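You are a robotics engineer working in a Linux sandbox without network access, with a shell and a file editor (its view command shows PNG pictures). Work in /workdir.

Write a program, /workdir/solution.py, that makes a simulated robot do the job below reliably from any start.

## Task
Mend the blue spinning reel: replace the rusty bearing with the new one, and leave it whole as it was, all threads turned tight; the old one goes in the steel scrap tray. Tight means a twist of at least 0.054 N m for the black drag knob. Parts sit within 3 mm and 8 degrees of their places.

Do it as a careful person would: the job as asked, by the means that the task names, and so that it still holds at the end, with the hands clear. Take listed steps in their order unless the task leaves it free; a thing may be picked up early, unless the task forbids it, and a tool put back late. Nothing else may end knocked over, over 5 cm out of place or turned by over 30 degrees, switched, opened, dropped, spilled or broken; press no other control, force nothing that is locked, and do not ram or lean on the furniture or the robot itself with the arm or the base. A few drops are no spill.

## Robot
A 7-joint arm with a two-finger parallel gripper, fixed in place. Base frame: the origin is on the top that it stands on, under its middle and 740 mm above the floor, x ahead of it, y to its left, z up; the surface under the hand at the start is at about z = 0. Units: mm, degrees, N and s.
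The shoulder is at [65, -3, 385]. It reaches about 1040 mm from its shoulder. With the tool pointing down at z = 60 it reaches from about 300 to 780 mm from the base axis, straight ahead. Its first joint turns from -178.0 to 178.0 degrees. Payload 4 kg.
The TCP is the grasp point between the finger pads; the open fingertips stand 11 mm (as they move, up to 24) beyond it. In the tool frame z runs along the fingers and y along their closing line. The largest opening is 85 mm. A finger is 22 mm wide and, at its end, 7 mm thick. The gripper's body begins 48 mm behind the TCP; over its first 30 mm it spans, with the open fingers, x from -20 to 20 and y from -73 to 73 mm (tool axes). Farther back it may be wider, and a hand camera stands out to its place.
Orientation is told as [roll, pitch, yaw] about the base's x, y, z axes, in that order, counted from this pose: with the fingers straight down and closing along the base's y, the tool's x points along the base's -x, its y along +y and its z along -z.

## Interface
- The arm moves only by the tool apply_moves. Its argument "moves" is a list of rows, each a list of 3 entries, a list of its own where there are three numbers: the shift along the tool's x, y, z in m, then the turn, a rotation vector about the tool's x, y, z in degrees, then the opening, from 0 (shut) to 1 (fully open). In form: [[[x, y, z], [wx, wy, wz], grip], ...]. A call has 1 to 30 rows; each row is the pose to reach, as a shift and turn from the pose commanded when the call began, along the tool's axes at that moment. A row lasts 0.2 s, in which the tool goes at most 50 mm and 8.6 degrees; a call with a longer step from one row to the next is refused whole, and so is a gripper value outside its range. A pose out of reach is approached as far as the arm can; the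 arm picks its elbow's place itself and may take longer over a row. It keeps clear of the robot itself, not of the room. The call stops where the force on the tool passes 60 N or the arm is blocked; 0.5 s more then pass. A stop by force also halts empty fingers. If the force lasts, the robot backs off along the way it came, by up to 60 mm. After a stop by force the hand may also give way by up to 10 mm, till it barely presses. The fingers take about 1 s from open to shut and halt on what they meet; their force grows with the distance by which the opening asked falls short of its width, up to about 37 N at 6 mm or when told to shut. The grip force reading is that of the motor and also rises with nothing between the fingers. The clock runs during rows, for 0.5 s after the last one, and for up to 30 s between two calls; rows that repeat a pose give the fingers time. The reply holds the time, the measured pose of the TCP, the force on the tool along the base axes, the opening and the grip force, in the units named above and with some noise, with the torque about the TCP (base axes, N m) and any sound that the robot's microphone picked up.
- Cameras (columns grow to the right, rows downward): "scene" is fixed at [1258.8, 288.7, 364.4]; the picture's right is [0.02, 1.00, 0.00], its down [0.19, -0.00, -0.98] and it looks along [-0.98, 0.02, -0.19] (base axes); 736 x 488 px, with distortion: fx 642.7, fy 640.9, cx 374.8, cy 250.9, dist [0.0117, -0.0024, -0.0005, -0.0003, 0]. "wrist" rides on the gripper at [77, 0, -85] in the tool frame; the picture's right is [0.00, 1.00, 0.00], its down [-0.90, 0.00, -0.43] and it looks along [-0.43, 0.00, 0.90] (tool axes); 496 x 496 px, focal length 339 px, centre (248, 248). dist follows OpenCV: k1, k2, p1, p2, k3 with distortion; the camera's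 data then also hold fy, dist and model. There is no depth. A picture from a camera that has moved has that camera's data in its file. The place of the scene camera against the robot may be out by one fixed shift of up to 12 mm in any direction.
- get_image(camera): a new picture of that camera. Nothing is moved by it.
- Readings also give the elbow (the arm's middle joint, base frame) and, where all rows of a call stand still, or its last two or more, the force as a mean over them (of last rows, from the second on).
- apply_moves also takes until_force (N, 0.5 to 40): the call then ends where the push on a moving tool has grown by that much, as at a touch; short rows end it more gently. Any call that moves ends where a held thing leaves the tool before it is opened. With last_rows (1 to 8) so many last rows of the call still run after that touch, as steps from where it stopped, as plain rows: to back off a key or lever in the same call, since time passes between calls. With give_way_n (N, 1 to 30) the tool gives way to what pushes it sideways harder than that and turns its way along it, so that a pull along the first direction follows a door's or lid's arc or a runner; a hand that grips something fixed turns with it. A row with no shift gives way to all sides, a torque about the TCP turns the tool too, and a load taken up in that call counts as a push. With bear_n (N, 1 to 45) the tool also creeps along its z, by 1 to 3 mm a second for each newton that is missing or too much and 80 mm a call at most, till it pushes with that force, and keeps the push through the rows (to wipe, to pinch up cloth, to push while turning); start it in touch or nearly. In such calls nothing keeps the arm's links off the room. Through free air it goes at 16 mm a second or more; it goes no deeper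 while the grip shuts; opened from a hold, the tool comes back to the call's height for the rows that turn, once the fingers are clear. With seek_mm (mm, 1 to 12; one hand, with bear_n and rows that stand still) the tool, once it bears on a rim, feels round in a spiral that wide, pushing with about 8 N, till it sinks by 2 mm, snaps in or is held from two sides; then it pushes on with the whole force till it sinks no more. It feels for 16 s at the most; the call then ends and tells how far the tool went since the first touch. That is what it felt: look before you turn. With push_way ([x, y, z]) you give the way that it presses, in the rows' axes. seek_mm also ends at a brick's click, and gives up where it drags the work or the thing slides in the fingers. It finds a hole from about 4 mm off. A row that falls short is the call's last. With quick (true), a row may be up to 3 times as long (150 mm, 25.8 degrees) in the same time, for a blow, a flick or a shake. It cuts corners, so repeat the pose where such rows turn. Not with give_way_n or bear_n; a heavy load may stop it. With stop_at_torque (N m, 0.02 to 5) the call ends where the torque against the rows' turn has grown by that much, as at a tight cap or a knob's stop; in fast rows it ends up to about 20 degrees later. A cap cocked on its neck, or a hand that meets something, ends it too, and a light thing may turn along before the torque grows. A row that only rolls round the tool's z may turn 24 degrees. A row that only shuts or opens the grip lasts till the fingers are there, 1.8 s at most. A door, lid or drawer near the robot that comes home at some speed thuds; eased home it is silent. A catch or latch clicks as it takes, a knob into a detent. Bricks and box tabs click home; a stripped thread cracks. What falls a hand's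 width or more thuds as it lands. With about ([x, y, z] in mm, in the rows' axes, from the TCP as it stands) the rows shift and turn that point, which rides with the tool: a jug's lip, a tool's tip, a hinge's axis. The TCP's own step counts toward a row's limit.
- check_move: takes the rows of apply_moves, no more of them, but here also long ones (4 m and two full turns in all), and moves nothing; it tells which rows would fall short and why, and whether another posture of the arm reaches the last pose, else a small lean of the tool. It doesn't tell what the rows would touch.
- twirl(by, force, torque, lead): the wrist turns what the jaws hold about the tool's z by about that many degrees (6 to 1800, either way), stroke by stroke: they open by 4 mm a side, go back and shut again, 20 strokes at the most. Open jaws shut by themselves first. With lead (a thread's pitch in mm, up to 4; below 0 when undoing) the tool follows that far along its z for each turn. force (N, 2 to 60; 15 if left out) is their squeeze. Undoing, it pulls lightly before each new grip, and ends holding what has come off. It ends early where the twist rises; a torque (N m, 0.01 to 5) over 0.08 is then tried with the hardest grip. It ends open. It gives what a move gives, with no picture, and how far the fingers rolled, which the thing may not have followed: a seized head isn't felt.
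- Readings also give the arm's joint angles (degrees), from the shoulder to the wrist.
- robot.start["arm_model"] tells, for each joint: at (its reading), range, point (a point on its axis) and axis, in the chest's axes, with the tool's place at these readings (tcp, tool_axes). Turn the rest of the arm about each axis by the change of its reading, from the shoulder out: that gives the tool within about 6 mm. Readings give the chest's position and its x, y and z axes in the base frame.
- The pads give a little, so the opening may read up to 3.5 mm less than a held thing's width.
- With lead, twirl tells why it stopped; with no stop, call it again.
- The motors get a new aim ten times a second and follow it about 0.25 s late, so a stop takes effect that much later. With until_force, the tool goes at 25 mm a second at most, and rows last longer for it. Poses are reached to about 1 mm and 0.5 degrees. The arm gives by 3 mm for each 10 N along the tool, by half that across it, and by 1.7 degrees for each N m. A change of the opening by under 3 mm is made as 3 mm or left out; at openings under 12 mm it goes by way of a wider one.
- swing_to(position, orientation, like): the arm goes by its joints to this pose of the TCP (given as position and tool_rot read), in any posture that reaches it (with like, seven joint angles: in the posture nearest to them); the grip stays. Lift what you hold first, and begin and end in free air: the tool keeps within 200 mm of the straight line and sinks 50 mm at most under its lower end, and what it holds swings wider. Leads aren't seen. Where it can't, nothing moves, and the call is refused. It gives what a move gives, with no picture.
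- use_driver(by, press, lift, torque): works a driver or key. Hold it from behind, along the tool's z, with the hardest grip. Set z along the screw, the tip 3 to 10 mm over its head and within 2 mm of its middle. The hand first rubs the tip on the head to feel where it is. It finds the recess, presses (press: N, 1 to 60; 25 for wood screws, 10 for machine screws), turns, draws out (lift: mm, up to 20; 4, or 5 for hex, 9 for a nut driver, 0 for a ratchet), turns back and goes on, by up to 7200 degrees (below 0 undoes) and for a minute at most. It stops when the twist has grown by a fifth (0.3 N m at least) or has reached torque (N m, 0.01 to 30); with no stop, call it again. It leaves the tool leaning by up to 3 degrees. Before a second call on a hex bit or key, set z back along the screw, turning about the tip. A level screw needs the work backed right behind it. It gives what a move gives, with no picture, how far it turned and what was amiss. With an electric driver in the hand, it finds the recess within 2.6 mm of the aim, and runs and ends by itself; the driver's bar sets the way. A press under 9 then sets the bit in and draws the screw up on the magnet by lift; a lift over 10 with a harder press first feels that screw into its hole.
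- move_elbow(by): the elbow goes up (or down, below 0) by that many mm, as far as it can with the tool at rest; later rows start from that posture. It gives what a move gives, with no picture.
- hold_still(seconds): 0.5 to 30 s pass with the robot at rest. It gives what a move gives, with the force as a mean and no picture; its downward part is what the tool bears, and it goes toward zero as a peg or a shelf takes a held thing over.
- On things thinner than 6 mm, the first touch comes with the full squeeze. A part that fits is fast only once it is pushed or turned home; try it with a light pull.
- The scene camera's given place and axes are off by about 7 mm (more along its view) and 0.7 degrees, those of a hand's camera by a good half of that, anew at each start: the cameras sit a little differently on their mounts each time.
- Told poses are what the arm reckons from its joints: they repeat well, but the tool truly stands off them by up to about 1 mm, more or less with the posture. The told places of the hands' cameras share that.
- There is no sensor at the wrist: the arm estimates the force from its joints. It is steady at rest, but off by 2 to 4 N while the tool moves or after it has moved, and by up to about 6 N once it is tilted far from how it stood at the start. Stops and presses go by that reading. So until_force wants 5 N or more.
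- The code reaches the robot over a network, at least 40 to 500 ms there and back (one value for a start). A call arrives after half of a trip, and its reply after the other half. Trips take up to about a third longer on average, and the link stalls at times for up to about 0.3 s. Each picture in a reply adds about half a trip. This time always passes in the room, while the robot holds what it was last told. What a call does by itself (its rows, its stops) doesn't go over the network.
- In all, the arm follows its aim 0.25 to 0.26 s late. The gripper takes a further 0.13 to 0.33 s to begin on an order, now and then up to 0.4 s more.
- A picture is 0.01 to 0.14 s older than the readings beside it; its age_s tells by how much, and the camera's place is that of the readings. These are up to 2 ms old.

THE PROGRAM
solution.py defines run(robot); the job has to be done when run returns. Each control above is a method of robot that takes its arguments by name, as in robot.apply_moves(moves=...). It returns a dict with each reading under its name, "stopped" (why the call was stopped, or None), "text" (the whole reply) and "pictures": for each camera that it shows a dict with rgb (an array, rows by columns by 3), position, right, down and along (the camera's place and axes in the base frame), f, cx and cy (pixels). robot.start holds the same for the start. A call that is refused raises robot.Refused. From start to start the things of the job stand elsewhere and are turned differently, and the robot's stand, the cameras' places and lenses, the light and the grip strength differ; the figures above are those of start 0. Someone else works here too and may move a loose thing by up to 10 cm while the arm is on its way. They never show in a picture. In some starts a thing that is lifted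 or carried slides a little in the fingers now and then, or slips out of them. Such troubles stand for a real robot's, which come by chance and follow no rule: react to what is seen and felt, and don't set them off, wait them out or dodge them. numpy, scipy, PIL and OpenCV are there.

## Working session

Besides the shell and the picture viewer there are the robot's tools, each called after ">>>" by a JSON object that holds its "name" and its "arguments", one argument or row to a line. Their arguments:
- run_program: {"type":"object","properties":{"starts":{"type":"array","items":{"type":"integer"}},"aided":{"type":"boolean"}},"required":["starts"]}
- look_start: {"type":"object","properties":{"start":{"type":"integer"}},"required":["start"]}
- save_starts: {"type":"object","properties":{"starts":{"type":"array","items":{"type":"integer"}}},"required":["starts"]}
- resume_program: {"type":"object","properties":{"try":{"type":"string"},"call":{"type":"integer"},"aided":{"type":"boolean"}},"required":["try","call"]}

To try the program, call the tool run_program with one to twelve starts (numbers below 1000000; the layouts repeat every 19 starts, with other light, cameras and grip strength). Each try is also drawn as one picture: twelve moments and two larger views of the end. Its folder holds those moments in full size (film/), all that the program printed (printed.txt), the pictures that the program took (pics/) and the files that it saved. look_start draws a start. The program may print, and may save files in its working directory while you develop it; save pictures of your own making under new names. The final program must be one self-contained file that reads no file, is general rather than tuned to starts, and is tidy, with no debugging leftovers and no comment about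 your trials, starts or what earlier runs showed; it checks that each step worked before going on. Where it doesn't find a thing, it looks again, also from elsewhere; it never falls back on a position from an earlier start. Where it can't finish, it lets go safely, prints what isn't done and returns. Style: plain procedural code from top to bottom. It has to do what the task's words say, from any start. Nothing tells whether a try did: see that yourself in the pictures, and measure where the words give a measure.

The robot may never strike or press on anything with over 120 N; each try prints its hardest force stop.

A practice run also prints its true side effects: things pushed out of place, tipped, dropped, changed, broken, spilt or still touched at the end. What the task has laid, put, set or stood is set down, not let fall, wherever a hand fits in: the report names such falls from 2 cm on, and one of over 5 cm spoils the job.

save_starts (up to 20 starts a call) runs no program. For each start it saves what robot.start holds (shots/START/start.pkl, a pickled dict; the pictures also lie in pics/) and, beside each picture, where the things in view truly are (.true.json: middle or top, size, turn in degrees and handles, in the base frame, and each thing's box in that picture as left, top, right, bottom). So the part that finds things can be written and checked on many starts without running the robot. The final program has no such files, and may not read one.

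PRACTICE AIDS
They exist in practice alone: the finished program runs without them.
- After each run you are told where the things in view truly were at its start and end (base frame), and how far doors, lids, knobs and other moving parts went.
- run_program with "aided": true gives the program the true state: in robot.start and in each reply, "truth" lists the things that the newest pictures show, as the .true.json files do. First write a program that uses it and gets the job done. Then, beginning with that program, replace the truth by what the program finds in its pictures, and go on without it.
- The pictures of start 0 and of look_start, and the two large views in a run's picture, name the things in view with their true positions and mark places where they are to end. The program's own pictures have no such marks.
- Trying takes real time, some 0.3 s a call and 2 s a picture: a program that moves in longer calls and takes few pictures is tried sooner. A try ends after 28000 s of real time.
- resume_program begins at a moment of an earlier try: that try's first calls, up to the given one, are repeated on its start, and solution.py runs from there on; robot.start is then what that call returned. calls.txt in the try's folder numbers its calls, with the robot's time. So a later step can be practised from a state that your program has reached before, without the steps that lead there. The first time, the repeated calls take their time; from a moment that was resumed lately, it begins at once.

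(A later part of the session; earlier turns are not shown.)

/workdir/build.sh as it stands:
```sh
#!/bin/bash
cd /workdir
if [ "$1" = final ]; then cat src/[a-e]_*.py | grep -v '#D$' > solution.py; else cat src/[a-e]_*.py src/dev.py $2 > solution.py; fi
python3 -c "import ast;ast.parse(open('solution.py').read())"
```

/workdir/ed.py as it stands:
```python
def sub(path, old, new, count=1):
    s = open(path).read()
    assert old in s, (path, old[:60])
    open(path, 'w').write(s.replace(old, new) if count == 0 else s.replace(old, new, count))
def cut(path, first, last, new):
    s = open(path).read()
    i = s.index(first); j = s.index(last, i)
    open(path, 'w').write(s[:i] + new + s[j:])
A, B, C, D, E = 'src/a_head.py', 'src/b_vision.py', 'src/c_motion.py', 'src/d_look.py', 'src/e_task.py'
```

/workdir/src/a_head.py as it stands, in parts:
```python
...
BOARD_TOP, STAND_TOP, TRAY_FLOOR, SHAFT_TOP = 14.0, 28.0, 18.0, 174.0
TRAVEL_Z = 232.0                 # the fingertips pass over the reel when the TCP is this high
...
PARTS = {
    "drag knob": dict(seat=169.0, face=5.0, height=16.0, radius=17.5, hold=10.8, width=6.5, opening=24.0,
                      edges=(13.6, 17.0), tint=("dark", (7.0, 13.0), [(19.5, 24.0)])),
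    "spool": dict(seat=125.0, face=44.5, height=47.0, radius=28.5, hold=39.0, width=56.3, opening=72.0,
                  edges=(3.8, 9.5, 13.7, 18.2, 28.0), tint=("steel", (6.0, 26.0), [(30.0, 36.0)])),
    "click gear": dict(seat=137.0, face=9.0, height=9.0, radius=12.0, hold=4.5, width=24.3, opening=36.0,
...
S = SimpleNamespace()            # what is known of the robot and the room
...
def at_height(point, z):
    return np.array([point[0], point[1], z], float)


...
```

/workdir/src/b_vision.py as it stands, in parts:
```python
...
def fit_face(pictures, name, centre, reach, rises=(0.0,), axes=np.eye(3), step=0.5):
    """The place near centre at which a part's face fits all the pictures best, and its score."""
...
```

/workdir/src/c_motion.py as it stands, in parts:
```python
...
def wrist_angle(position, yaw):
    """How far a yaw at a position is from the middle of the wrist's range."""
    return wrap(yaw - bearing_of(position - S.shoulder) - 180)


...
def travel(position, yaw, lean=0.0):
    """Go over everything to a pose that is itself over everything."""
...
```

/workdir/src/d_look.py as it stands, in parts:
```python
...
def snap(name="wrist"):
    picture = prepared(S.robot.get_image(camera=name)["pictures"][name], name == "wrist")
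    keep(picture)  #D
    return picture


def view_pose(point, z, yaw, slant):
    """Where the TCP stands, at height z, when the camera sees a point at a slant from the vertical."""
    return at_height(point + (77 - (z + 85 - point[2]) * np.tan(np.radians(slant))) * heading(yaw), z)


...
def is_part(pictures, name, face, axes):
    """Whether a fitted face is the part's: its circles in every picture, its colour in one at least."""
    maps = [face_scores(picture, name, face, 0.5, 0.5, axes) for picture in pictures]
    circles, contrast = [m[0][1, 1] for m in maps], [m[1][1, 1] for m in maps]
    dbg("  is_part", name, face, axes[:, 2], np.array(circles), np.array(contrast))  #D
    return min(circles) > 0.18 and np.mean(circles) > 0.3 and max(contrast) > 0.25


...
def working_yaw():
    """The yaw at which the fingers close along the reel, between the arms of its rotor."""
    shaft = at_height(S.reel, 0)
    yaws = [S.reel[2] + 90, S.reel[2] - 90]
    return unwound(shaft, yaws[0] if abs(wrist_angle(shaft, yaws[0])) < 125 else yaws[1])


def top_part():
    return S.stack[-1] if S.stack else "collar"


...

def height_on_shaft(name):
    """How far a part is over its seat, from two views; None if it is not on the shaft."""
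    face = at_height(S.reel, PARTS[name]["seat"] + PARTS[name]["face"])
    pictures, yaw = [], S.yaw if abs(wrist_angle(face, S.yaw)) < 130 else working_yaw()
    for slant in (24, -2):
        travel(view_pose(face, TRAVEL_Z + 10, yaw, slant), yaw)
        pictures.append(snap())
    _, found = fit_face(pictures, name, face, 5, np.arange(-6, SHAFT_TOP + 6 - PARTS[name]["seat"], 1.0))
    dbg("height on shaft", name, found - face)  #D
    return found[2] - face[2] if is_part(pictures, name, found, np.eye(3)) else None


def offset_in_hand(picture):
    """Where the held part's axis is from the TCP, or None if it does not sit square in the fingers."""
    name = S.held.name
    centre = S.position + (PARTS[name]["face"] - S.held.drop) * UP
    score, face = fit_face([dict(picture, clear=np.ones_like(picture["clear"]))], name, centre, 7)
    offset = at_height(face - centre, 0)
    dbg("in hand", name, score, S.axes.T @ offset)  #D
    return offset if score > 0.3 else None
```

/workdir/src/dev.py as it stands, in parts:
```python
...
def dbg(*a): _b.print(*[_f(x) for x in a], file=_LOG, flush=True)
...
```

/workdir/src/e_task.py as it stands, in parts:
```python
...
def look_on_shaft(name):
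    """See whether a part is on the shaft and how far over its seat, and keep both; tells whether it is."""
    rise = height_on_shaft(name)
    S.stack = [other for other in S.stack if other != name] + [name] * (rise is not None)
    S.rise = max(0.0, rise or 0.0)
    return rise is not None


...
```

```bash
cd /workdir && awk '/===== screw/{f=1} f' runs/014_start13/log.txt | cut -c1-220 | head -120
```

```text
===== screw the drag knob tight
   . apply 6  454.60 (929) [586.7, 411.9, 231.1] [0.1, 0.0, -49.8] F [0.4, -1.1, -0.7] Tz 0.00 w 68.40 j [35, -10, 89]
PIC 48 new [490, 364, 133] t0 y135 | spool [490, 365, 148] t0 y-180 | knob [545, 463, 22] t0 y-80 | reel [524, 344, 94] t0 y-180 | tray [361, 384, 24] t0 y5
  likely drag knob 0.68 [545.21 460.43  19.  ]
   . apply 4  456.70 (932) [509.5, 502.1, 232.6] [0.3, -0.2, -50.1] F [0.6, -1.5, -0.3] Tz -0.03 w 68.40 j [45, -9, 78]
PIC 49 new [490, 364, 133] t0 y135 | spool [490, 365, 148] t0 y-180 | knob [545, 463, 22] t0 y-80 | rusty [361, 381, 22] t0 y-135 | reel [524, 344, 94] t0 y-180 | tray [361, 384, 24] t0 y5
  lie drag knob 0.49 0.61 [545.17 461.54  19.  ] [545.09 461.59  19.  ] 0 0
  is_part drag knob [545.09 461.59  19.  ] [0. 0. 1.] [0.23 0.27] [0.59 0.32]
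   . apply 5  461.90 (941) [401.8, 392.5, 231.8] [0.1, 0.1, -50.0] F [0.6, 1.5, 0.5] Tz -0.18 w 68.40 j [43, -10, 76]
PIC 50 new [490, 364, 133] t0 y135 | spool [490, 365, 148] t0 y-180 | knob [545, 463, 22] t0 y-80 | rusty [361, 381, 22] t0 y-135 | tray [361, 384, 24] t0 y5 | reel [524, 344, 94] t0 y-180
  likely drag knob 0.69 [545.07 461.74  19.  ]
   . apply 5  464.40 (944) [509.1, 504.5, 232.6] [0.0, 0.1, -50.0] F [0.1, -0.1, -1.0] Tz -0.14 w 68.40 j [46, -9, 79]
PIC 51 new [490, 364, 133] t0 y135 | spool [490, 365, 148] t0 y-180 | knob [545, 463, 22] t0 y-80 | rusty [361, 381, 22] t0 y-135 | reel [524, 344, 94] t0 y-180 | tray [361, 384, 24] t0 y5
  lie drag knob 0.57 0.69 [545.16 461.74  19.  ] [545.14 461.8   19.  ] 0 0
  is_part drag knob [545.14 461.8   19.  ] [0. 0. 1.] [0.32 0.33] [0.6  0.28]
grasp drag knob offset=[ 0.   0.  21.4] yaw=281.35 lean=0 slide=0 bite=3 room=16.95 cost=1.15 hold=10.80 width=6.50 opening=24.00 square=True
   . apply 4  469.30 (952) [545.2, 461.4, 232.8] [-0.1, 0.1, -78.7] F [-1.6, 0.0, 0.6] Tz -0.06 w 68.40 j [42, -4, 56]
   . apply 1  471.00 (954) [545.0, 461.6, 232.4] [-0.1, 0.0, -78.6] F [-1.6, 0.2, 0.4] Tz -0.06 w 30.40 j [42, -4, 56]
   . apply 4  472.70 (955) [545.2, 462.2, 101.1] [-0.1, 0.0, -78.6] F [-0.8, -1.4, -0.7] Tz 0.02 w 30.40 j [42, -3, 57]
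PIC 52 new [490, 364, 133] t0 y135 | spool [490, 365, 148] t0 y-180 | knob [545, 463, 22] t0 y-80 | reel [524, 344, 94] t0 y-180 | tray [361, 384, 24] t0 y5
  is_part drag knob [544.83 462.59  19.  ] [0. 0. 1.] [0.58 0.23] [0.57 0.28]
   . apply 1  474.10 (958) [545.2, 462.1, 101.3] [-0.1, 0.0, -78.6] F [-1.1, -1.4, -0.7] Tz 0.02 w 30.40 j [42, -3, 57]
   . apply 1  475.40 (959) [545.2, 462.1, 101.2] [-0.1, 0.0, -78.6] F [-1.0, -1.2, -0.8] Tz 0.01 w 24.40 j [42, -3, 57]
   . apply 1  476.50 (960) [544.6, 462.8, 81.0] [-0.1, 0.0, -78.6] F [0.4, -0.5, 0.2] Tz -0.04 w 24.40 j [43, -3, 57]
   . apply 9 {'until_force': 7.0} 479.10 (962) [544.8, 462.9, 45.9] [-0.1, 0.0, -78.6] F [1.5, 0.8, 1.2] Tz -0.04 w 24.40 j [43, -3, 56]
   . apply 1  480.60 (965) [544.8, 462.8, 46.1] [-0.1, 0.0, -78.6] F [1.4, 1.0, 1.3] Tz -0.04 w 6.50 j [43, -3, 56]
   . apply 4  482.20 (969) [544.7, 462.5, 71.4] [-0.1, 0.0, -78.6] F [1.4, -2.1, -2.7] Tz -0.08 w 6.50 j [42, -3, 56]
   . apply 7  484.30 (972) [544.9, 462.0, 232.7] [-0.1, 0.0, -78.6] F [0.0, 2.2, -2.0] Tz 0.02 w 6.50 j [42, -4, 57]
   . apply 6  486.30 (975) [534.3, 331.9, 232.4] [0.0, 0.3, -34.8] F [2.2, -0.3, -1.3] Tz -0.10 w 6.50 j [28, -14, 103]
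   . apply 1  487.20 (977) [536.9, 331.0, 231.8] [0.0, -0.4, -34.9] F [0.9, -0.2, -0.6] Tz -0.08 w 6.50 j [28, -13, 103]
   . apply 1  488.20 (978) [535.5, 333.3, 232.3] [0.1, 0.2, -34.4] F [1.3, -0.7, 0.4] Tz -0.12 w 6.50 j [28, -14, 104]
PIC 53 new [490, 364, 133] t0 y135 | spool [490, 365, 148] t0 y-180 | knob [535, 333, 208] t0 y-34 | reel [524, 344, 94] t0 y-180 | tray [361, 384, 24] t0 y5
  is_part spool [489.56 364.57 169.5 ] [0. 0. 1.] [0.49] [0.4]
in hand drag knob 0.46 [ 0.86 -0.54  0.  ]
   . apply 2  489.90 (981) [490.6, 364.7, 232.6] [0.0, 0.1, -34.4] F [-0.2, -1.5, -1.8] Tz 0.04 w 6.50 j [33, -14, 98]
   . apply 2  491.00 (983) [490.3, 364.7, 212.8] [-0.1, 0.2, -34.4] F [-1.3, 0.0, 0.1] Tz 0.00 w 6.50 j [33, -14, 98]
   . apply 13 {'until_force': 5.5} 494.10 (992) [490.1, 364.6, 206.0] [-0.1, 0.2, -34.4] F [-0.5, 0.7, 0.2] Tz -0.02 w 6.50 j [33, -14, 97]
     >> stopped in row 11: touch
knob touch 173.90
   . apply 30  500.80 (1022) [490.1, 364.5, 205.7] [-0.6, 0.2, 115.3] F [0.4, -1.8, 2.0] Tz -0.04 w 6.50 j [61, 39, -82]
   . apply 1  501.80 (1025) [490.0, 364.5, 205.7] [-0.5, 0.2, 115.3] F [3.1, 0.0, -6.3] Tz -0.04 w 6.50 j [61, 39, -82]
pull 0.00 [3.1, 0.0, -6.3] 4.42
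   . apply 1  504.10 (1030) [490.1, 364.4, 205.7] [-0.5, 0.2, 115.2] F [-0.2, 0.3, -1.5] Tz -0.03 w 46.00 j [61, 39, -82]
   . apply 14  507.60 (1034) [490.4, 364.9, 205.5] [0.4, -0.1, -64.7] F [-1.9, 0.2, -2.6] Tz -0.09 w 46.00 j [36, -7, 70]
   . apply 1  509.40 (1037) [490.1, 364.7, 205.8] [0.4, -0.1, -64.9] F [-3.3, 0.4, -2.5] Tz -0.09 w 6.50 j [36, -7, 70]
   . apply 14 {'stop_at_torque': 0.3} 512.90 (1051) [490.3, 364.5, 205.4] [-0.1, 0.1, 129.7] F [-0.7, -3.5, 0.2] Tz -0.01 w 6.50 j [59, 35, -70]
   . apply 1  514.60 (1054) [489.5, 365.2, 205.2] [-0.1, 0.1, 130.2] F [-0.6, -0.6, -0.4] Tz -0.06 w 46.00 j [59, 35, -69]
   . apply 14  518.20 (1057) [489.9, 364.8, 205.2] [0.3, -0.1, -49.4] F [1.5, -0.7, -0.8] Tz -0.04 w 46.00 j [34, -11, 84]
   . apply 1  519.90 (1059) [489.6, 365.0, 205.3] [0.3, 0.0, -49.6] F [1.2, -0.3, -0.4] Tz -0.03 w 6.50 j [34, -11, 84]
   . apply 15 {'stop_at_torque': 0.3} 523.70 (1072) [490.1, 364.4, 204.9] [-0.3, 0.1, 130.0] F [2.8, -3.2, 0.2] Tz -0.14 w 6.50 j [59, 35, -69]
   . apply 1  525.20 (1076) [489.5, 365.4, 204.7] [-0.3, 0.0, 130.2] F [2.3, -0.9, 0.3] Tz -0.19 w 46.00 j [59, 35, -69]
   . apply 14  528.80 (1079) [489.4, 365.2, 204.6] [0.2, 0.0, -49.6] F [0.2, -0.8, -0.7] Tz -0.07 w 46.00 j [35, -11, 84]
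   . apply 1  530.50 (1083) [489.6, 365.0, 204.6] [0.2, -0.1, -49.7] F [0.0, -0.4, -0.7] Tz -0.05 w 6.50 j [35, -10, 84]
   . apply 15 {'stop_at_torque': 0.3} 534.20 (1097) [490.4, 364.1, 204.2] [-0.3, 0.2, 130.0] F [1.0, -1.6, -0.6] Tz -0.11 w 6.50 j [59, 35, -69]
   . apply 1  536.00 (1100) [489.8, 365.3, 204.2] [-0.2, 0.0, 130.3] F [-0.4, 0.6, -1.0] Tz -0.14 w 46.00 j [59, 35, -69]
   . apply 14  539.60 (1104) [489.8, 365.5, 204.9] [0.5, 0.0, -49.6] F [1.4, 0.1, -1.5] Tz -0.02 w 46.00 j [34, -12, 83]
   . apply 1  541.30 (1107) [489.4, 365.1, 204.5] [0.4, 0.0, -49.8] F [0.4, -0.8, -1.1] Tz -0.01 w 6.50 j [34, -12, 83]
   . apply 15 {'stop_at_torque': 0.3} 545.00 (1121) [490.1, 364.2, 203.9] [-0.3, 0.2, 130.1] F [0.5, -1.4, 0.4] Tz -0.12 w 6.50 j [58, 34, -70]
   . apply 1  546.80 (1124) [489.9, 365.1, 204.0] [-0.3, 0.2, 130.1] F [0.3, 1.3, 1.0] Tz -0.13 w 46.00 j [59, 34, -70]
   . apply 14  550.30 (1128) [490.2, 365.1, 204.2] [0.3, -0.1, -49.4] F [1.6, 0.2, -0.9] Tz -0.03 w 46.00 j [34, -11, 83]
   . apply 1  552.50 (1132) [489.8, 365.0, 203.9] [0.2, -0.1, -49.7] F [1.1, 1.2, -1.1] Tz -0.04 w 6.50 j [34, -11, 83]
   . apply 15 {'stop_at_torque': 0.3} 556.20 (1145) [490.2, 364.2, 203.4] [-0.2, 0.1, 129.8] F [0.6, -1.6, 0.9] Tz -0.05 w 6.50 j [58, 35, -70]
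   . apply 1  557.80 (1148) [489.7, 365.1, 203.6] [-0.2, 0.1, 130.3] F [-0.4, 1.3, 0.3] Tz -0.09 w 46.00 j [58, 34, -69]
   . apply 14  561.30 (1150) [489.8, 365.0, 204.0] [0.0, 0.1, -49.6] F [0.3, 1.4, -0.6] Tz -0.10 w 46.00 j [34, -11, 84]
   . apply 1  563.20 (1153) [489.7, 365.0, 203.7] [-0.1, 0.1, -49.8] F [0.0, 1.1, -0.4] Tz -0.09 w 6.50 j [34, -11, 83]
   . apply 15 {'stop_at_torque': 0.3} 567.00 (1167) [490.2, 364.4, 202.9] [-0.1, 0.2, 130.0] F [0.6, -0.5, -0.1] Tz 0.01 w 6.50 j [59, 35, -70]
   . apply 1  568.70 (1170) [489.5, 365.3, 202.8] [-0.2, 0.0, 130.2] F [-0.3, 2.1, 0.1] Tz 0.00 w 46.00 j [59, 35, -69]
   . apply 14  572.30 (1172) [490.3, 364.9, 203.2] [0.2, 0.0, -49.6] F [-0.6, 2.1, -0.4] Tz -0.07 w 46.00 j [34, -11, 84]
   . apply 1  574.00 (1174) [490.1, 364.7, 202.9] [0.1, 0.0, -49.8] F [-1.1, 1.3, -0.3] Tz -0.07 w 6.50 j [34, -11, 84]
   . apply 15 {'stop_at_torque': 0.3} 577.70 (1192) [489.8, 364.7, 202.3] [-0.4, 0.0, 130.0] F [0.6, -0.2, 0.4] Tz -0.13 w 6.50 j [59, 35, -69]
   . apply 1  579.50 (1194) [489.8, 364.7, 202.3] [-0.4, 0.0, 130.2] F [0.2, 0.4, 0.2] Tz -0.12 w 46.00 j [59, 35, -69]
   . apply 14  583.20 (1198) [490.0, 364.7, 201.8] [0.0, 0.2, -49.6] F [1.2, -1.2, 1.3] Tz 0.06 w 46.00 j [34, -11, 84]
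   . apply 1  585.20 (1202) [490.0, 364.8, 202.3] [0.0, 0.2, -49.7] F [0.8, -1.3, 1.4] Tz 0.03 w 6.50 j [34, -11, 84]
   . apply 30 {'stop_at_torque': 0.3} 591.90 (1237) [490.1, 364.8, 201.9] [0.1, 0.2, -167.2] F [-0.1, 2.0, 2.8] Tz -0.02 w 6.50 j [51, 19, -16]
   . apply 16 {'stop_at_torque': 0.3} 595.90 (1258) [490.0, 364.7, 201.8] [-0.1, 0.3, 130.2] F [1.5, -3.1, 1.2] Tz 0.00 w 6.50 j [59, 35, -69]
   . apply 1  597.60 (1262) [489.7, 365.7, 201.8] [-0.3, -0.2, 130.2] F [0.2, -0.4, 0.7] Tz -0.01 w 46.00 j [58, 35, -69]
   . apply 14  601.10 (1266) [490.0, 365.6, 202.0] [0.4, -0.1, -49.6] F [-0.1, 0.0, 1.4] Tz -0.08 w 46.00 j [34, -11, 83]
   . apply 1  602.90 (1270) [489.7, 365.3, 201.7] [0.3, 0.0, -49.8] F [-0.5, -0.6, 1.4] Tz -0.06 w 6.50 j [34, -11, 83]
   . apply 30 {'stop_at_torque': 0.3} 610.00 (1306) [490.7, 364.9, 201.6] [0.0, 0.1, -167.1] F [0.8, -0.4, 1.6] Tz -0.10 w 6.50 j [51, 20, -15]
   . apply 16 {'stop_at_torque': 0.3} 612.50 (1317) [490.7, 364.8, 201.5] [0.2, 0.1, 172.9] F [0.3, 1.8, 0.3] Tz 0.11 w 6.80 j [53, 24, -33]
     >> stopped in row 6: the torque grew by the amount asked; the commanded pose is now the measured one
   . hold_ 0 {'seconds': 0.5} 613.80 (1322) [490.7, 364.8, 201.5] [0.2, 0.1, 173.0] F [-0.4, 2.4, 0.1] Tz 0.12 w 6.80 j [53, 24, -33]
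twist 172.90 0.12 -0.06 6.80 0.08
   . apply 2  615.00 (1327) [490.7, 364.8, 201.5] [0.2, 0.1, 172.4] F [-0.5, 2.2, 0.0] Tz 0.40 w 6.80 j [54, 25, -33]
   . hold_ 0 {'seconds': 0.5} 616.20 (1333) [490.7, 364.8, 201.5] [0.2, 0.1, 172.4] F [-0.4, 2.6, -0.2] Tz 0.36 w 6.80 j [54, 25, -33]
twist 171.40 0.36 -0.06 6.80 0.08
PRINT The drag knob is tight: 0.36 N m.
   . apply 1  617.50 (1336) [490.7, 364.7, 201.5] [0.2, 0.1, 171.4] F [-0.9, 2.8, -0.5] Tz 0.00 w 20.00 j [54, 25, -34]
   . apply 2  618.70 (1337) [490.4, 364.7, 231.7] [0.1, 0.1, 171.4] F [-0.2, 0.4, -1.8] Tz 0.01 w 20.00 j [54, 25, -35]
   . apply 1  619.60 (1338) [480.3, 365.6, 242.5] [-0.1, 0.3, 171.4] F [-0.4, 0.0, -1.9] Tz -0.05 w 20.00 j [55, 26, -36]
PIC 54 new [490, 365, 133] t0 y135 | spool [490, 365, 148] t0 y-180 | knob [490, 365, 177] t0 y-7 | rusty [360, 381, 22] t0 y-135 | reel [523, 345, 94] t0 y180 | tray [361, 384, 24] t0 y5
   . apply 3  621.30 (1341) [407.6, 376.8, 242.4] [-0.1, 0.3, 171.4] F [3.7, 0.0, -0.2] Tz -0.08 w 20.00 j [63, 26, -41]
PIC 55 new [490, 365, 133] t0 y135 | spool [490, 365, 148] t0 y-180 | knob [490, 365, 177] t0 y-7 | rusty [360, 381, 22] t0 y-135 | tray [361, 384, 24] t0 y5 | reel [523, 345, 94] t0 y180
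height on shaft drag knob [-0.51  0.09 -2.  ]
  is_part drag knob [489.05 364.66 172.  ] [0. 0. 1.] [0.66 0.68] [0.57 0.54]
PRINT The reel is mended.
   . apply 3  623.40 (1345) [408.1, 376.7, 330.4] [-0.1, 0.3, 171.4] F [-1.5, 0.9, -0.3] Tz -0.12 w 20.00 j [63, 27, -44]
CPU 25.21 wall 1345.05
```

```bash
cd /workdir && python3 - <<'E'
from ed import *
sub(D,'''    return min(circles) > 0.18 and np.mean(circles) > 0.3 and max(contrast) > 0.25''',
'''    return min(circles) > 0.18 and np.mean(circles) > (0.42 if name == "drag knob" else 0.3) and max(contrast) > 0.25''')
cut(D,'''def height_on_shaft(name):''','''def offset_in_hand''','''def height_on_shaft(name, below):
    """How far a part is over its seat, from two views; None if the part below it is the top one."""
    face = at_height(S.reel, PARTS[name]["seat"] + PARTS[name]["face"])
    pictures, yaw = [], S.yaw if abs(wrist_angle(face, S.yaw)) < 130 else working_yaw()
    for slant in (24, -2):
        travel(view_pose(face, TRAVEL_Z + 10, yaw, slant), yaw)
        pictures.append(snap())
    score, found = fit_face(pictures, name, face, 5, np.arange(-6, SHAFT_TOP + 6 - PARTS[name]["seat"], 1.0))
    rival, _ = fit_face(pictures, below, at_height(face, PARTS[below]["seat"] + PARTS[below]["face"]), 5)
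    dbg("height on shaft", name, found - face, score, rival)  #D
    return found[2] - face[2] if score > rival and is_part(pictures, name, found, np.eye(3)) else None


''')
sub(E,'''    rise = height_on_shaft(name)
    S.stack = [other for other in S.stack if other != name] + [name] * (rise is not None)
''','''    S.stack = [other for other in S.stack if other != name]
    rise = height_on_shaft(name, top_part())
    S.stack += [name] * (rise is not None)
''')
E
./build.sh && python3 lint.py | grep -v "unused local"
```

```text
unused []
S attrs not initialised ['__dict__', 'aim', 'aim_axes', 'axes', 'lean', 'position', 'reply']
long lines [1388, 1390, 1400, 1401, 1403]
```

>>> {"name": "run_program", "arguments": {
  "starts": [1,2,4,5,6,7,8,10,11,14,15,16],
  "aided": true
}}

```text
start 1: the program ran to its end; ended at 717 s after 356 calls; force stops 0; side effects: none; picture: runs/015_start1/film.png
truly, at the start (base frame, mm): new bearing middle [407.0, 503.0, 18.0], turned -129.0 degrees; spool with green line middle [490.0, 365.0, 148.0], turned 180.0 degrees; black drag knob middle [490.0, 365.0, 177.0], turned 180.0 degrees; scrap top [283.0, 433.0, 18.0], turned -73.0 degrees; steel scrap tray middle [283.0, 433.0, 24.0], turned -73.0 degrees
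truly, at the end (base frame, mm): spool with green line middle [490.0, 363.0, 148.0], turned 180.0 degrees; black drag knob middle [490.0, 364.0, 177.0], turned -6.0 degrees; rusty bearing middle [282.0, 430.0, 22.0], turned 105.0 degrees; scrap top [283.0, 432.0, 18.0], turned -73.0 degrees; blue spinning reel middle [524.0, 344.0, 94.0], turned -180.0 degrees; reel service board middle [500.0, 379.0, 7.0], turned -180.0 degrees; steel scrap tray middle [283.0, 432.0, 24.0], turned -73.0 degrees; spinning reel leaflet middle [428.0, 97.0, 133.0], turned -177.0 degrees
The drag knob is tight: 0.33 N m.
The reel is mended.

start 2: the program ran to its end; ended at 593 s after 360 calls; force stops 0; side effects: none; picture: runs/015_start2/film.png
truly, at the start (base frame, mm): new bearing middle [658.0, 9.0, 18.0], turned -121.0 degrees; spool with green line middle [619.0, 103.0, 148.0], turned 45.0 degrees; black drag knob middle [619.0, 103.0, 177.0], turned 45.0 degrees; scrap top [713.0, 190.0, 18.0], turned 55.0 degrees; blue spinning reel middle [580.0, 93.0, 94.0], turned 45.0 degrees; spinning reel leaflet middle [361.0, 213.0, 133.0], turned 50.0 degrees; reel service board middle [622.0, 85.0, 7.0], turned 45.0 degrees
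truly, at the end (base frame, mm): spool with green line middle [619.0, 102.0, 148.0], turned 45.0 degrees; black drag knob middle [619.0, 103.0, 177.0], turned 144.0 degrees; rusty bearing middle [713.0, 192.0, 22.0], turned 90.0 degrees; scrap top [713.0, 190.0, 18.0], turned 55.0 degrees; blue spinning reel middle [581.0, 93.0, 94.0], turned 45.0 degrees; spinning reel leaflet middle [361.0, 213.0, 133.0], turned 50.0 degrees; reel service board middle [622.0, 85.0, 7.0], turned 45.0 degrees; steel scrap tray middle [713.0, 190.0, 24.0], turned 55.0 degrees
The drag knob is tight: 0.32 N m.
The reel is mended.

start 4: the program ran to its end; ended at 614 s after 342 calls; force stops 0; side effects: none; picture: runs/015_start4/film.png
truly, at the start (base frame, mm): new bearing middle [687.0, 63.0, 18.0], turned -144.0 degrees; spool with green line middle [548.0, 103.0, 148.0], turned 45.0 degrees; black drag knob middle [548.0, 103.0, 177.0], turned 45.0 degrees; scrap top [672.0, 229.0, 18.0], turned -136.0 degrees; blue spinning reel middle [510.0, 93.0, 94.0], turned 45.0 degrees; reel service board middle [552.0, 85.0, 7.0], turned 45.0 degrees; spinning reel leaflet middle [421.0, 348.0, 133.0], turned 55.0 degrees
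truly, at the end (base frame, mm): spool with green line middle [549.0, 103.0, 148.0], turned 43.0 degrees; black drag knob middle [549.0, 104.0, 177.0], turned -35.0 degrees; rusty bearing middle [672.0, 230.0, 22.0], turned 45.0 degrees; scrap top [673.0, 229.0, 18.0], turned -136.0 degrees; blue spinning reel middle [511.0, 94.0, 94.0], turned 45.0 degrees; spinning reel leaflet middle [421.0, 348.0, 133.0], turned 55.0 degrees; reel service board middle [552.0, 86.0, 7.0], turned 45.0 degrees; steel scrap tray middle [673.0, 229.0, 24.0], turned -136.0 degrees
the drag knob slipped out of the fingers; trying again
the fingers closed to 0.0 mm and missed the new bearing; trying again
The drag knob is tight: 0.47 N m.
The reel is mended.

start 5: the program ran to its end; ended at 579 s after 327 calls; force stops 0; side effects: none; picture: runs/015_start5/film.png
truly, at the start (base frame, mm): new bearing middle [706.0, -288.0, 18.0], turned -119.0 degrees; spool with green line middle [510.0, -165.0, 148.0], turned 0.0 degrees; black drag knob middle [510.0, -165.0, 177.0], turned 0.0 degrees; scrap top [660.0, -145.0, 18.0], turned 0.0 degrees; blue spinning reel middle [476.0, -145.0, 94.0], turned 0.0 degrees
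truly, at the end (base frame, mm): spool with green line middle [510.0, -165.0, 148.0], turned 0.0 degrees; black drag knob middle [510.0, -165.0, 177.0], turned 113.0 degrees; rusty bearing middle [661.0, -144.0, 22.0], turned 0.0 degrees; scrap top [660.0, -145.0, 18.0], turned 0.0 degrees; blue spinning reel middle [476.0, -145.0, 94.0], turned 0.0 degrees; spinning reel leaflet middle [469.0, 116.0, 133.0], turned -4.0 degrees; reel service board middle [500.0, -180.0, 7.0], turned 0.0 degrees; steel scrap tray middle [660.0, -145.0, 24.0], turned 0.0 degrees
the fingers closed to 0.0 mm and missed the drag knob; trying again
The drag knob is tight: 0.71 N m.
The reel is mended.

start 6: the program ran to its end; ended at 412 s after 229 calls; force stops 0; side effects: none; picture: runs/015_start6/film.png
truly, at the start (base frame, mm): new bearing middle [619.0, 327.0, 18.0], turned 10.0 degrees; spool with green line middle [477.0, 244.0, 148.0], turned 45.0 degrees; black drag knob middle [477.0, 244.0, 177.0], turned 45.0 degrees; scrap top [711.0, 288.0, 18.0], turned -79.0 degrees
truly, at the end (base frame, mm): new bearing middle [477.0, 244.0, 133.0], turned -15.0 degrees; brass click gear middle [526.0, 306.0, 18.0], turned 18.0 degrees; spool with green line middle [529.0, 141.0, 38.0], turned 29.0 degrees; black drag knob middle [599.0, 225.0, 22.0], turned 30.0 degrees; rusty bearing middle [700.0, 288.0, 22.0], turned 105.0 degrees; scrap top [711.0, 288.0, 18.0], turned -79.0 degrees; blue spinning reel middle [439.0, 234.0, 94.0], turned 45.0 degrees; reel service board middle [481.0, 226.0, 7.0], turned 45.0 degrees; steel scrap tray middle [711.0, 288.0, 24.0], turned -79.0 degrees; spinning reel leaflet middle [329.0, 476.0, 133.0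], turned 56.0 degrees
the fingers closed to 0.0 mm and missed the click gear; trying again
there is no room to grip the click gear; trying again
there is no room to grip the click gear; trying again
there is no room to grip the click gear; trying again
there is no room to grip the click gear; trying again
there is no room to grip the click gear; trying again
there is no room to grip the click gear; trying again
Stopped: too many attempts failed. Not done: fit the click gear; fit the spool; screw the drag knob tight.

start 7: the program ran to its end; ended at 591 s after 328 calls; force stops 0; side effects: none; picture: runs/015_start7/film.png
truly, at the start (base frame, mm): new bearing middle [759.0, 75.0, 18.0], turned 105.0 degrees; spool with green line middle [619.0, 103.0, 148.0], turned 45.0 degrees; black drag knob middle [619.0, 103.0, 177.0], turned 45.0 degrees; scrap top [711.0, 206.0, 18.0], turned -178.0 degrees; spinning reel leaflet middle [431.0, 310.0, 133.0], turned 37.0 degrees; blue spinning reel middle [580.0, 93.0, 94.0], turned 45.0 degrees; reel service board middle [622.0, 85.0, 7.0], turned 45.0 degrees; steel scrap tray middle [711.0, 206.0, 24.0], turned -178.0 degrees
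truly, at the end (base frame, mm): spool with green line middle [618.0, 102.0, 148.0], turned 46.0 degrees; black drag knob middle [618.0, 103.0, 177.0], turned 144.0 degrees; rusty bearing middle [709.0, 209.0, 22.0], turned 0.0 degrees; scrap top [710.0, 206.0, 18.0], turned -178.0 degrees; blue spinning reel middle [580.0, 94.0, 94.0], turned 45.0 degrees; spinning reel leaflet middle [431.0, 310.0, 133.0], turned 37.0 degrees; reel service board middle [622.0, 85.0, 7.0], turned 45.0 degrees; steel scrap tray middle [710.0, 206.0, 24.0], turned -178.0 degrees
The drag knob is tight: 0.54 N m.
The reel is mended.

start 8: the program ran to its end; ended at 698 s after 340 calls; force stops 0; side effects: none; picture: runs/015_start8/film.png
truly, at the start (base frame, mm): new bearing middle [287.0, 424.0, 18.0], turned -35.0 degrees; spool with green line middle [490.0, 365.0, 148.0], turned 180.0 degrees; black drag knob middle [490.0, 365.0, 177.0], turned -180.0 degrees; scrap top [340.0, 345.0, 18.0], turned -180.0 degrees; spinning reel leaflet middle [409.0, 125.0, 133.0], turned -175.0 degrees; blue spinning reel middle [524.0, 345.0, 94.0], turned -180.0 degrees
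truly, at the end (base frame, mm): spool with green line middle [491.0, 365.0, 148.0], turned -175.0 degrees; black drag knob middle [533.0, 337.0, 40.0], turned -72.0 degrees; rusty bearing middle [341.0, 342.0, 22.0], turned 169.0 degrees; scrap top [340.0, 345.0, 18.0], turned -180.0 degrees; blue spinning reel middle [524.0, 345.0, 94.0], turned 180.0 degrees; steel scrap tray middle [340.0, 345.0, 24.0], turned -180.0 degrees; spinning reel leaflet middle [409.0, 125.0, 133.0], turned -175.0 degrees; reel service board middle [500.0, 380.0, 7.0], turned -180.0 degrees
the drag knob slipped out of the fingers; trying again
there is no room to grip the drag knob; trying again
there is no room to grip the drag knob; trying again
there is no room to grip the drag knob; trying again
there is no room to grip the drag knob; trying again
there is no room to grip the drag knob; trying again
there is no room to grip the drag knob; trying again
Stopped: too many attempts failed. Not done: screw the drag knob tight.

start 10: the program ran to its end; ended at 586 s after 336 calls; force stops 0; side effects: none; picture: runs/015_start10/film.png
truly, at the start (base frame, mm): new bearing middle [303.0, 473.0, 18.0], turned -126.0 degrees; spool with green line middle [490.0, 365.0, 148.0], turned 180.0 degrees; black drag knob middle [490.0, 365.0, 177.0], turned 180.0 degrees; scrap top [355.0, 342.0, 18.0], turned 163.0 degrees; steel scrap tray middle [355.0, 342.0, 24.0], turned 163.0 degrees; blue spinning reel middle [524.0, 345.0, 94.0], turned 180.0 degrees; spinning reel leaflet middle [488.0, 109.0, 133.0], turned -173.0 degrees; reel service board middle [500.0, 380.0, 7.0], turned 180.0 degrees
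truly, at the end (base frame, mm): spool with green line middle [490.0, 365.0, 148.0], turned 180.0 degrees; black drag knob middle [490.0, 365.0, 177.0], turned -7.0 degrees; rusty bearing middle [355.0, 340.0, 22.0], turned 150.0 degrees; scrap top [355.0, 342.0, 18.0], turned 163.0 degrees; blue spinning reel middle [524.0, 345.0, 94.0], turned -180.0 degrees; steel scrap tray middle [355.0, 342.0, 24.0], turned 163.0 degrees; reel service board middle [500.0, 380.0, 7.0], turned -180.0 degrees; spinning reel leaflet middle [488.0, 109.0, 133.0], turned -173.0 degrees
The drag knob is tight: 0.33 N m.
The reel is mended.

start 11: the program ran to its end; ended at 649 s after 344 calls; force stops 0; side effects: none; picture: runs/015_start11/film.png
truly, at the start (base frame, mm): new bearing middle [772.0, 112.0, 18.0], turned 79.0 degrees; spool with green line middle [619.0, 103.0, 148.0], turned 45.0 degrees; black drag knob middle [619.0, 103.0, 177.0], turned 45.0 degrees; scrap top [701.0, 203.0, 18.0], turned -9.0 degrees; spinning reel leaflet middle [441.0, 296.0, 133.0], turned 42.0 degrees; blue spinning reel middle [580.0, 93.0, 94.0], turned 45.0 degrees; reel service board middle [622.0, 85.0, 7.0], turned 45.0 degrees; steel scrap tray middle [701.0, 203.0, 24.0], turned -9.0 degrees
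truly, at the end (base frame, mm): spool with green line middle [618.0, 102.0, 148.0], turned 48.0 degrees; black drag knob middle [618.0, 103.0, 177.0], turned -37.0 degrees; rusty bearing middle [698.0, 205.0, 22.0], turned 135.0 degrees; scrap top [700.0, 203.0, 18.0], turned -9.0 degrees; blue spinning reel middle [580.0, 93.0, 94.0], turned 45.0 degrees; spinning reel leaflet middle [441.0, 296.0, 133.0], turned 42.0 degrees; reel service board middle [622.0, 85.0, 7.0], turned 45.0 degrees; steel scrap tray middle [700.0, 203.0, 24.0], turned -9.0 degrees
the spool is no longer where it was; trying again
The drag knob is tight: 0.54 N m.
The reel is mended.

start 14: the program ran to its end; ended at 103 s after 83 calls; force stops 0; side effects: none; picture: runs/015_start14/film.png
truly, at the start (base frame, mm): new bearing middle [705.0, 108.0, 18.0], turned 114.0 degrees; spool with green line middle [548.0, 32.0, 148.0], turned 45.0 degrees; black drag knob middle [548.0, 32.0, 177.0], turned 45.0 degrees; scrap top [640.0, 152.0, 18.0], turned 45.0 degrees; spinning reel leaflet middle [378.0, 195.0, 133.0], turned 45.0 degrees; blue spinning reel middle [510.0, 22.0, 94.0], turned 45.0 degrees; steel scrap tray middle [640.0, 152.0, 24.0], turned 45.0 degrees; reel service board middle [552.0, 14.0, 7.0], turned 45.0 degrees
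truly, at the end (base frame, mm): new bearing middle [705.0, 108.0, 18.0], turned 114.0 degrees; spool with green line middle [548.0, 32.0, 148.0], turned 45.0 degrees; black drag knob middle [548.0, 32.0, 177.0], turned 45.0 degrees; scrap top [640.0, 152.0, 18.0], turned 45.0 degrees; blue spinning reel middle [510.0, 22.0, 94.0], turned 45.0 degrees; spinning reel leaflet middle [378.0, 195.0, 133.0], turned 45.0 degrees; reel service board middle [552.0, 14.0, 7.0], turned 45.0 degrees; steel scrap tray middle [640.0, 152.0, 24.0], turned 45.0 degrees
the drag knob was not seen on the reel; trying again
the drag knob was not seen on the reel; trying again
the drag knob was not seen on the reel; trying again
the drag knob was not seen on the reel; trying again
the drag knob was not seen on the reel; trying again
the drag knob was not seen on the reel; trying again
the drag knob was not seen on the reel; trying again
Stopped: too many attempts failed. Not done: take off the drag knob; take off the spool; take off the click gear; put the rusty bearing in the scrap tray; fit the new bearing; fit the click gear; fit the spool; screw the drag knob tight.

start 15: the program ran to its end; ended at 610 s after 373 calls; force stops 0; side effects: none; picture: runs/015_start15/film.png
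truly, at the start (base frame, mm): new bearing middle [686.0, 115.0, 18.0], turned 18.0 degrees; spool with green line middle [583.0, 138.0, 148.0], turned 45.0 degrees; black drag knob middle [583.0, 138.0, 177.0], turned 45.0 degrees; scrap top [698.0, 240.0, 18.0], turned 64.0 degrees; spinning reel leaflet middle [434.0, 357.0, 133.0], turned 46.0 degrees
truly, at the end (base frame, mm): spool with green line middle [584.0, 140.0, 148.0], turned 49.0 degrees; black drag knob middle [584.0, 139.0, 177.0], turned 147.0 degrees; rusty bearing middle [697.0, 242.0, 22.0], turned 74.0 degrees; scrap top [698.0, 240.0, 18.0], turned 64.0 degrees; blue spinning reel middle [546.0, 129.0, 94.0], turned 45.0 degrees; spinning reel leaflet middle [434.0, 357.0, 133.0], turned 46.0 degrees; reel service board middle [587.0, 121.0, 7.0], turned 45.0 degrees; steel scrap tray middle [698.0, 240.0, 24.0], turned 64.0 degrees
The drag knob is tight: 0.58 N m.
The reel is mended.

start 16: the program ran to its end; ended at 571 s after 339 calls; force stops 0; side effects: none; picture: runs/015_start16/film.png
truly, at the start (base frame, mm): new bearing middle [384.0, 361.0, 18.0], turned -19.0 degrees; spool with green line middle [490.0, 365.0, 148.0], turned 180.0 degrees; black drag knob middle [490.0, 365.0, 177.0], turned 180.0 degrees; scrap top [283.0, 478.0, 18.0], turned -27.0 degrees; spinning reel leaflet middle [517.0, 89.0, 133.0], turned 178.0 degrees; blue spinning reel middle [524.0, 345.0, 94.0], turned 180.0 degrees
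truly, at the end (base frame, mm): spool with green line middle [489.0, 366.0, 148.0], turned 180.0 degrees; black drag knob middle [489.0, 365.0, 177.0], turned -7.0 degrees; rusty bearing middle [279.0, 481.0, 22.0], turned 136.0 degrees; scrap top [283.0, 478.0, 18.0], turned -27.0 degrees; blue spinning reel middle [523.0, 345.0, 94.0], turned 180.0 degrees; reel service board middle [500.0, 380.0, 7.0], turned 180.0 degrees; steel scrap tray middle [283.0, 478.0, 24.0], turned -27.0 degrees; spinning reel leaflet middle [517.0, 89.0, 133.0], turned 178.0 degrees
The drag knob is tight: 0.53 N m.
The reel is mended.
```

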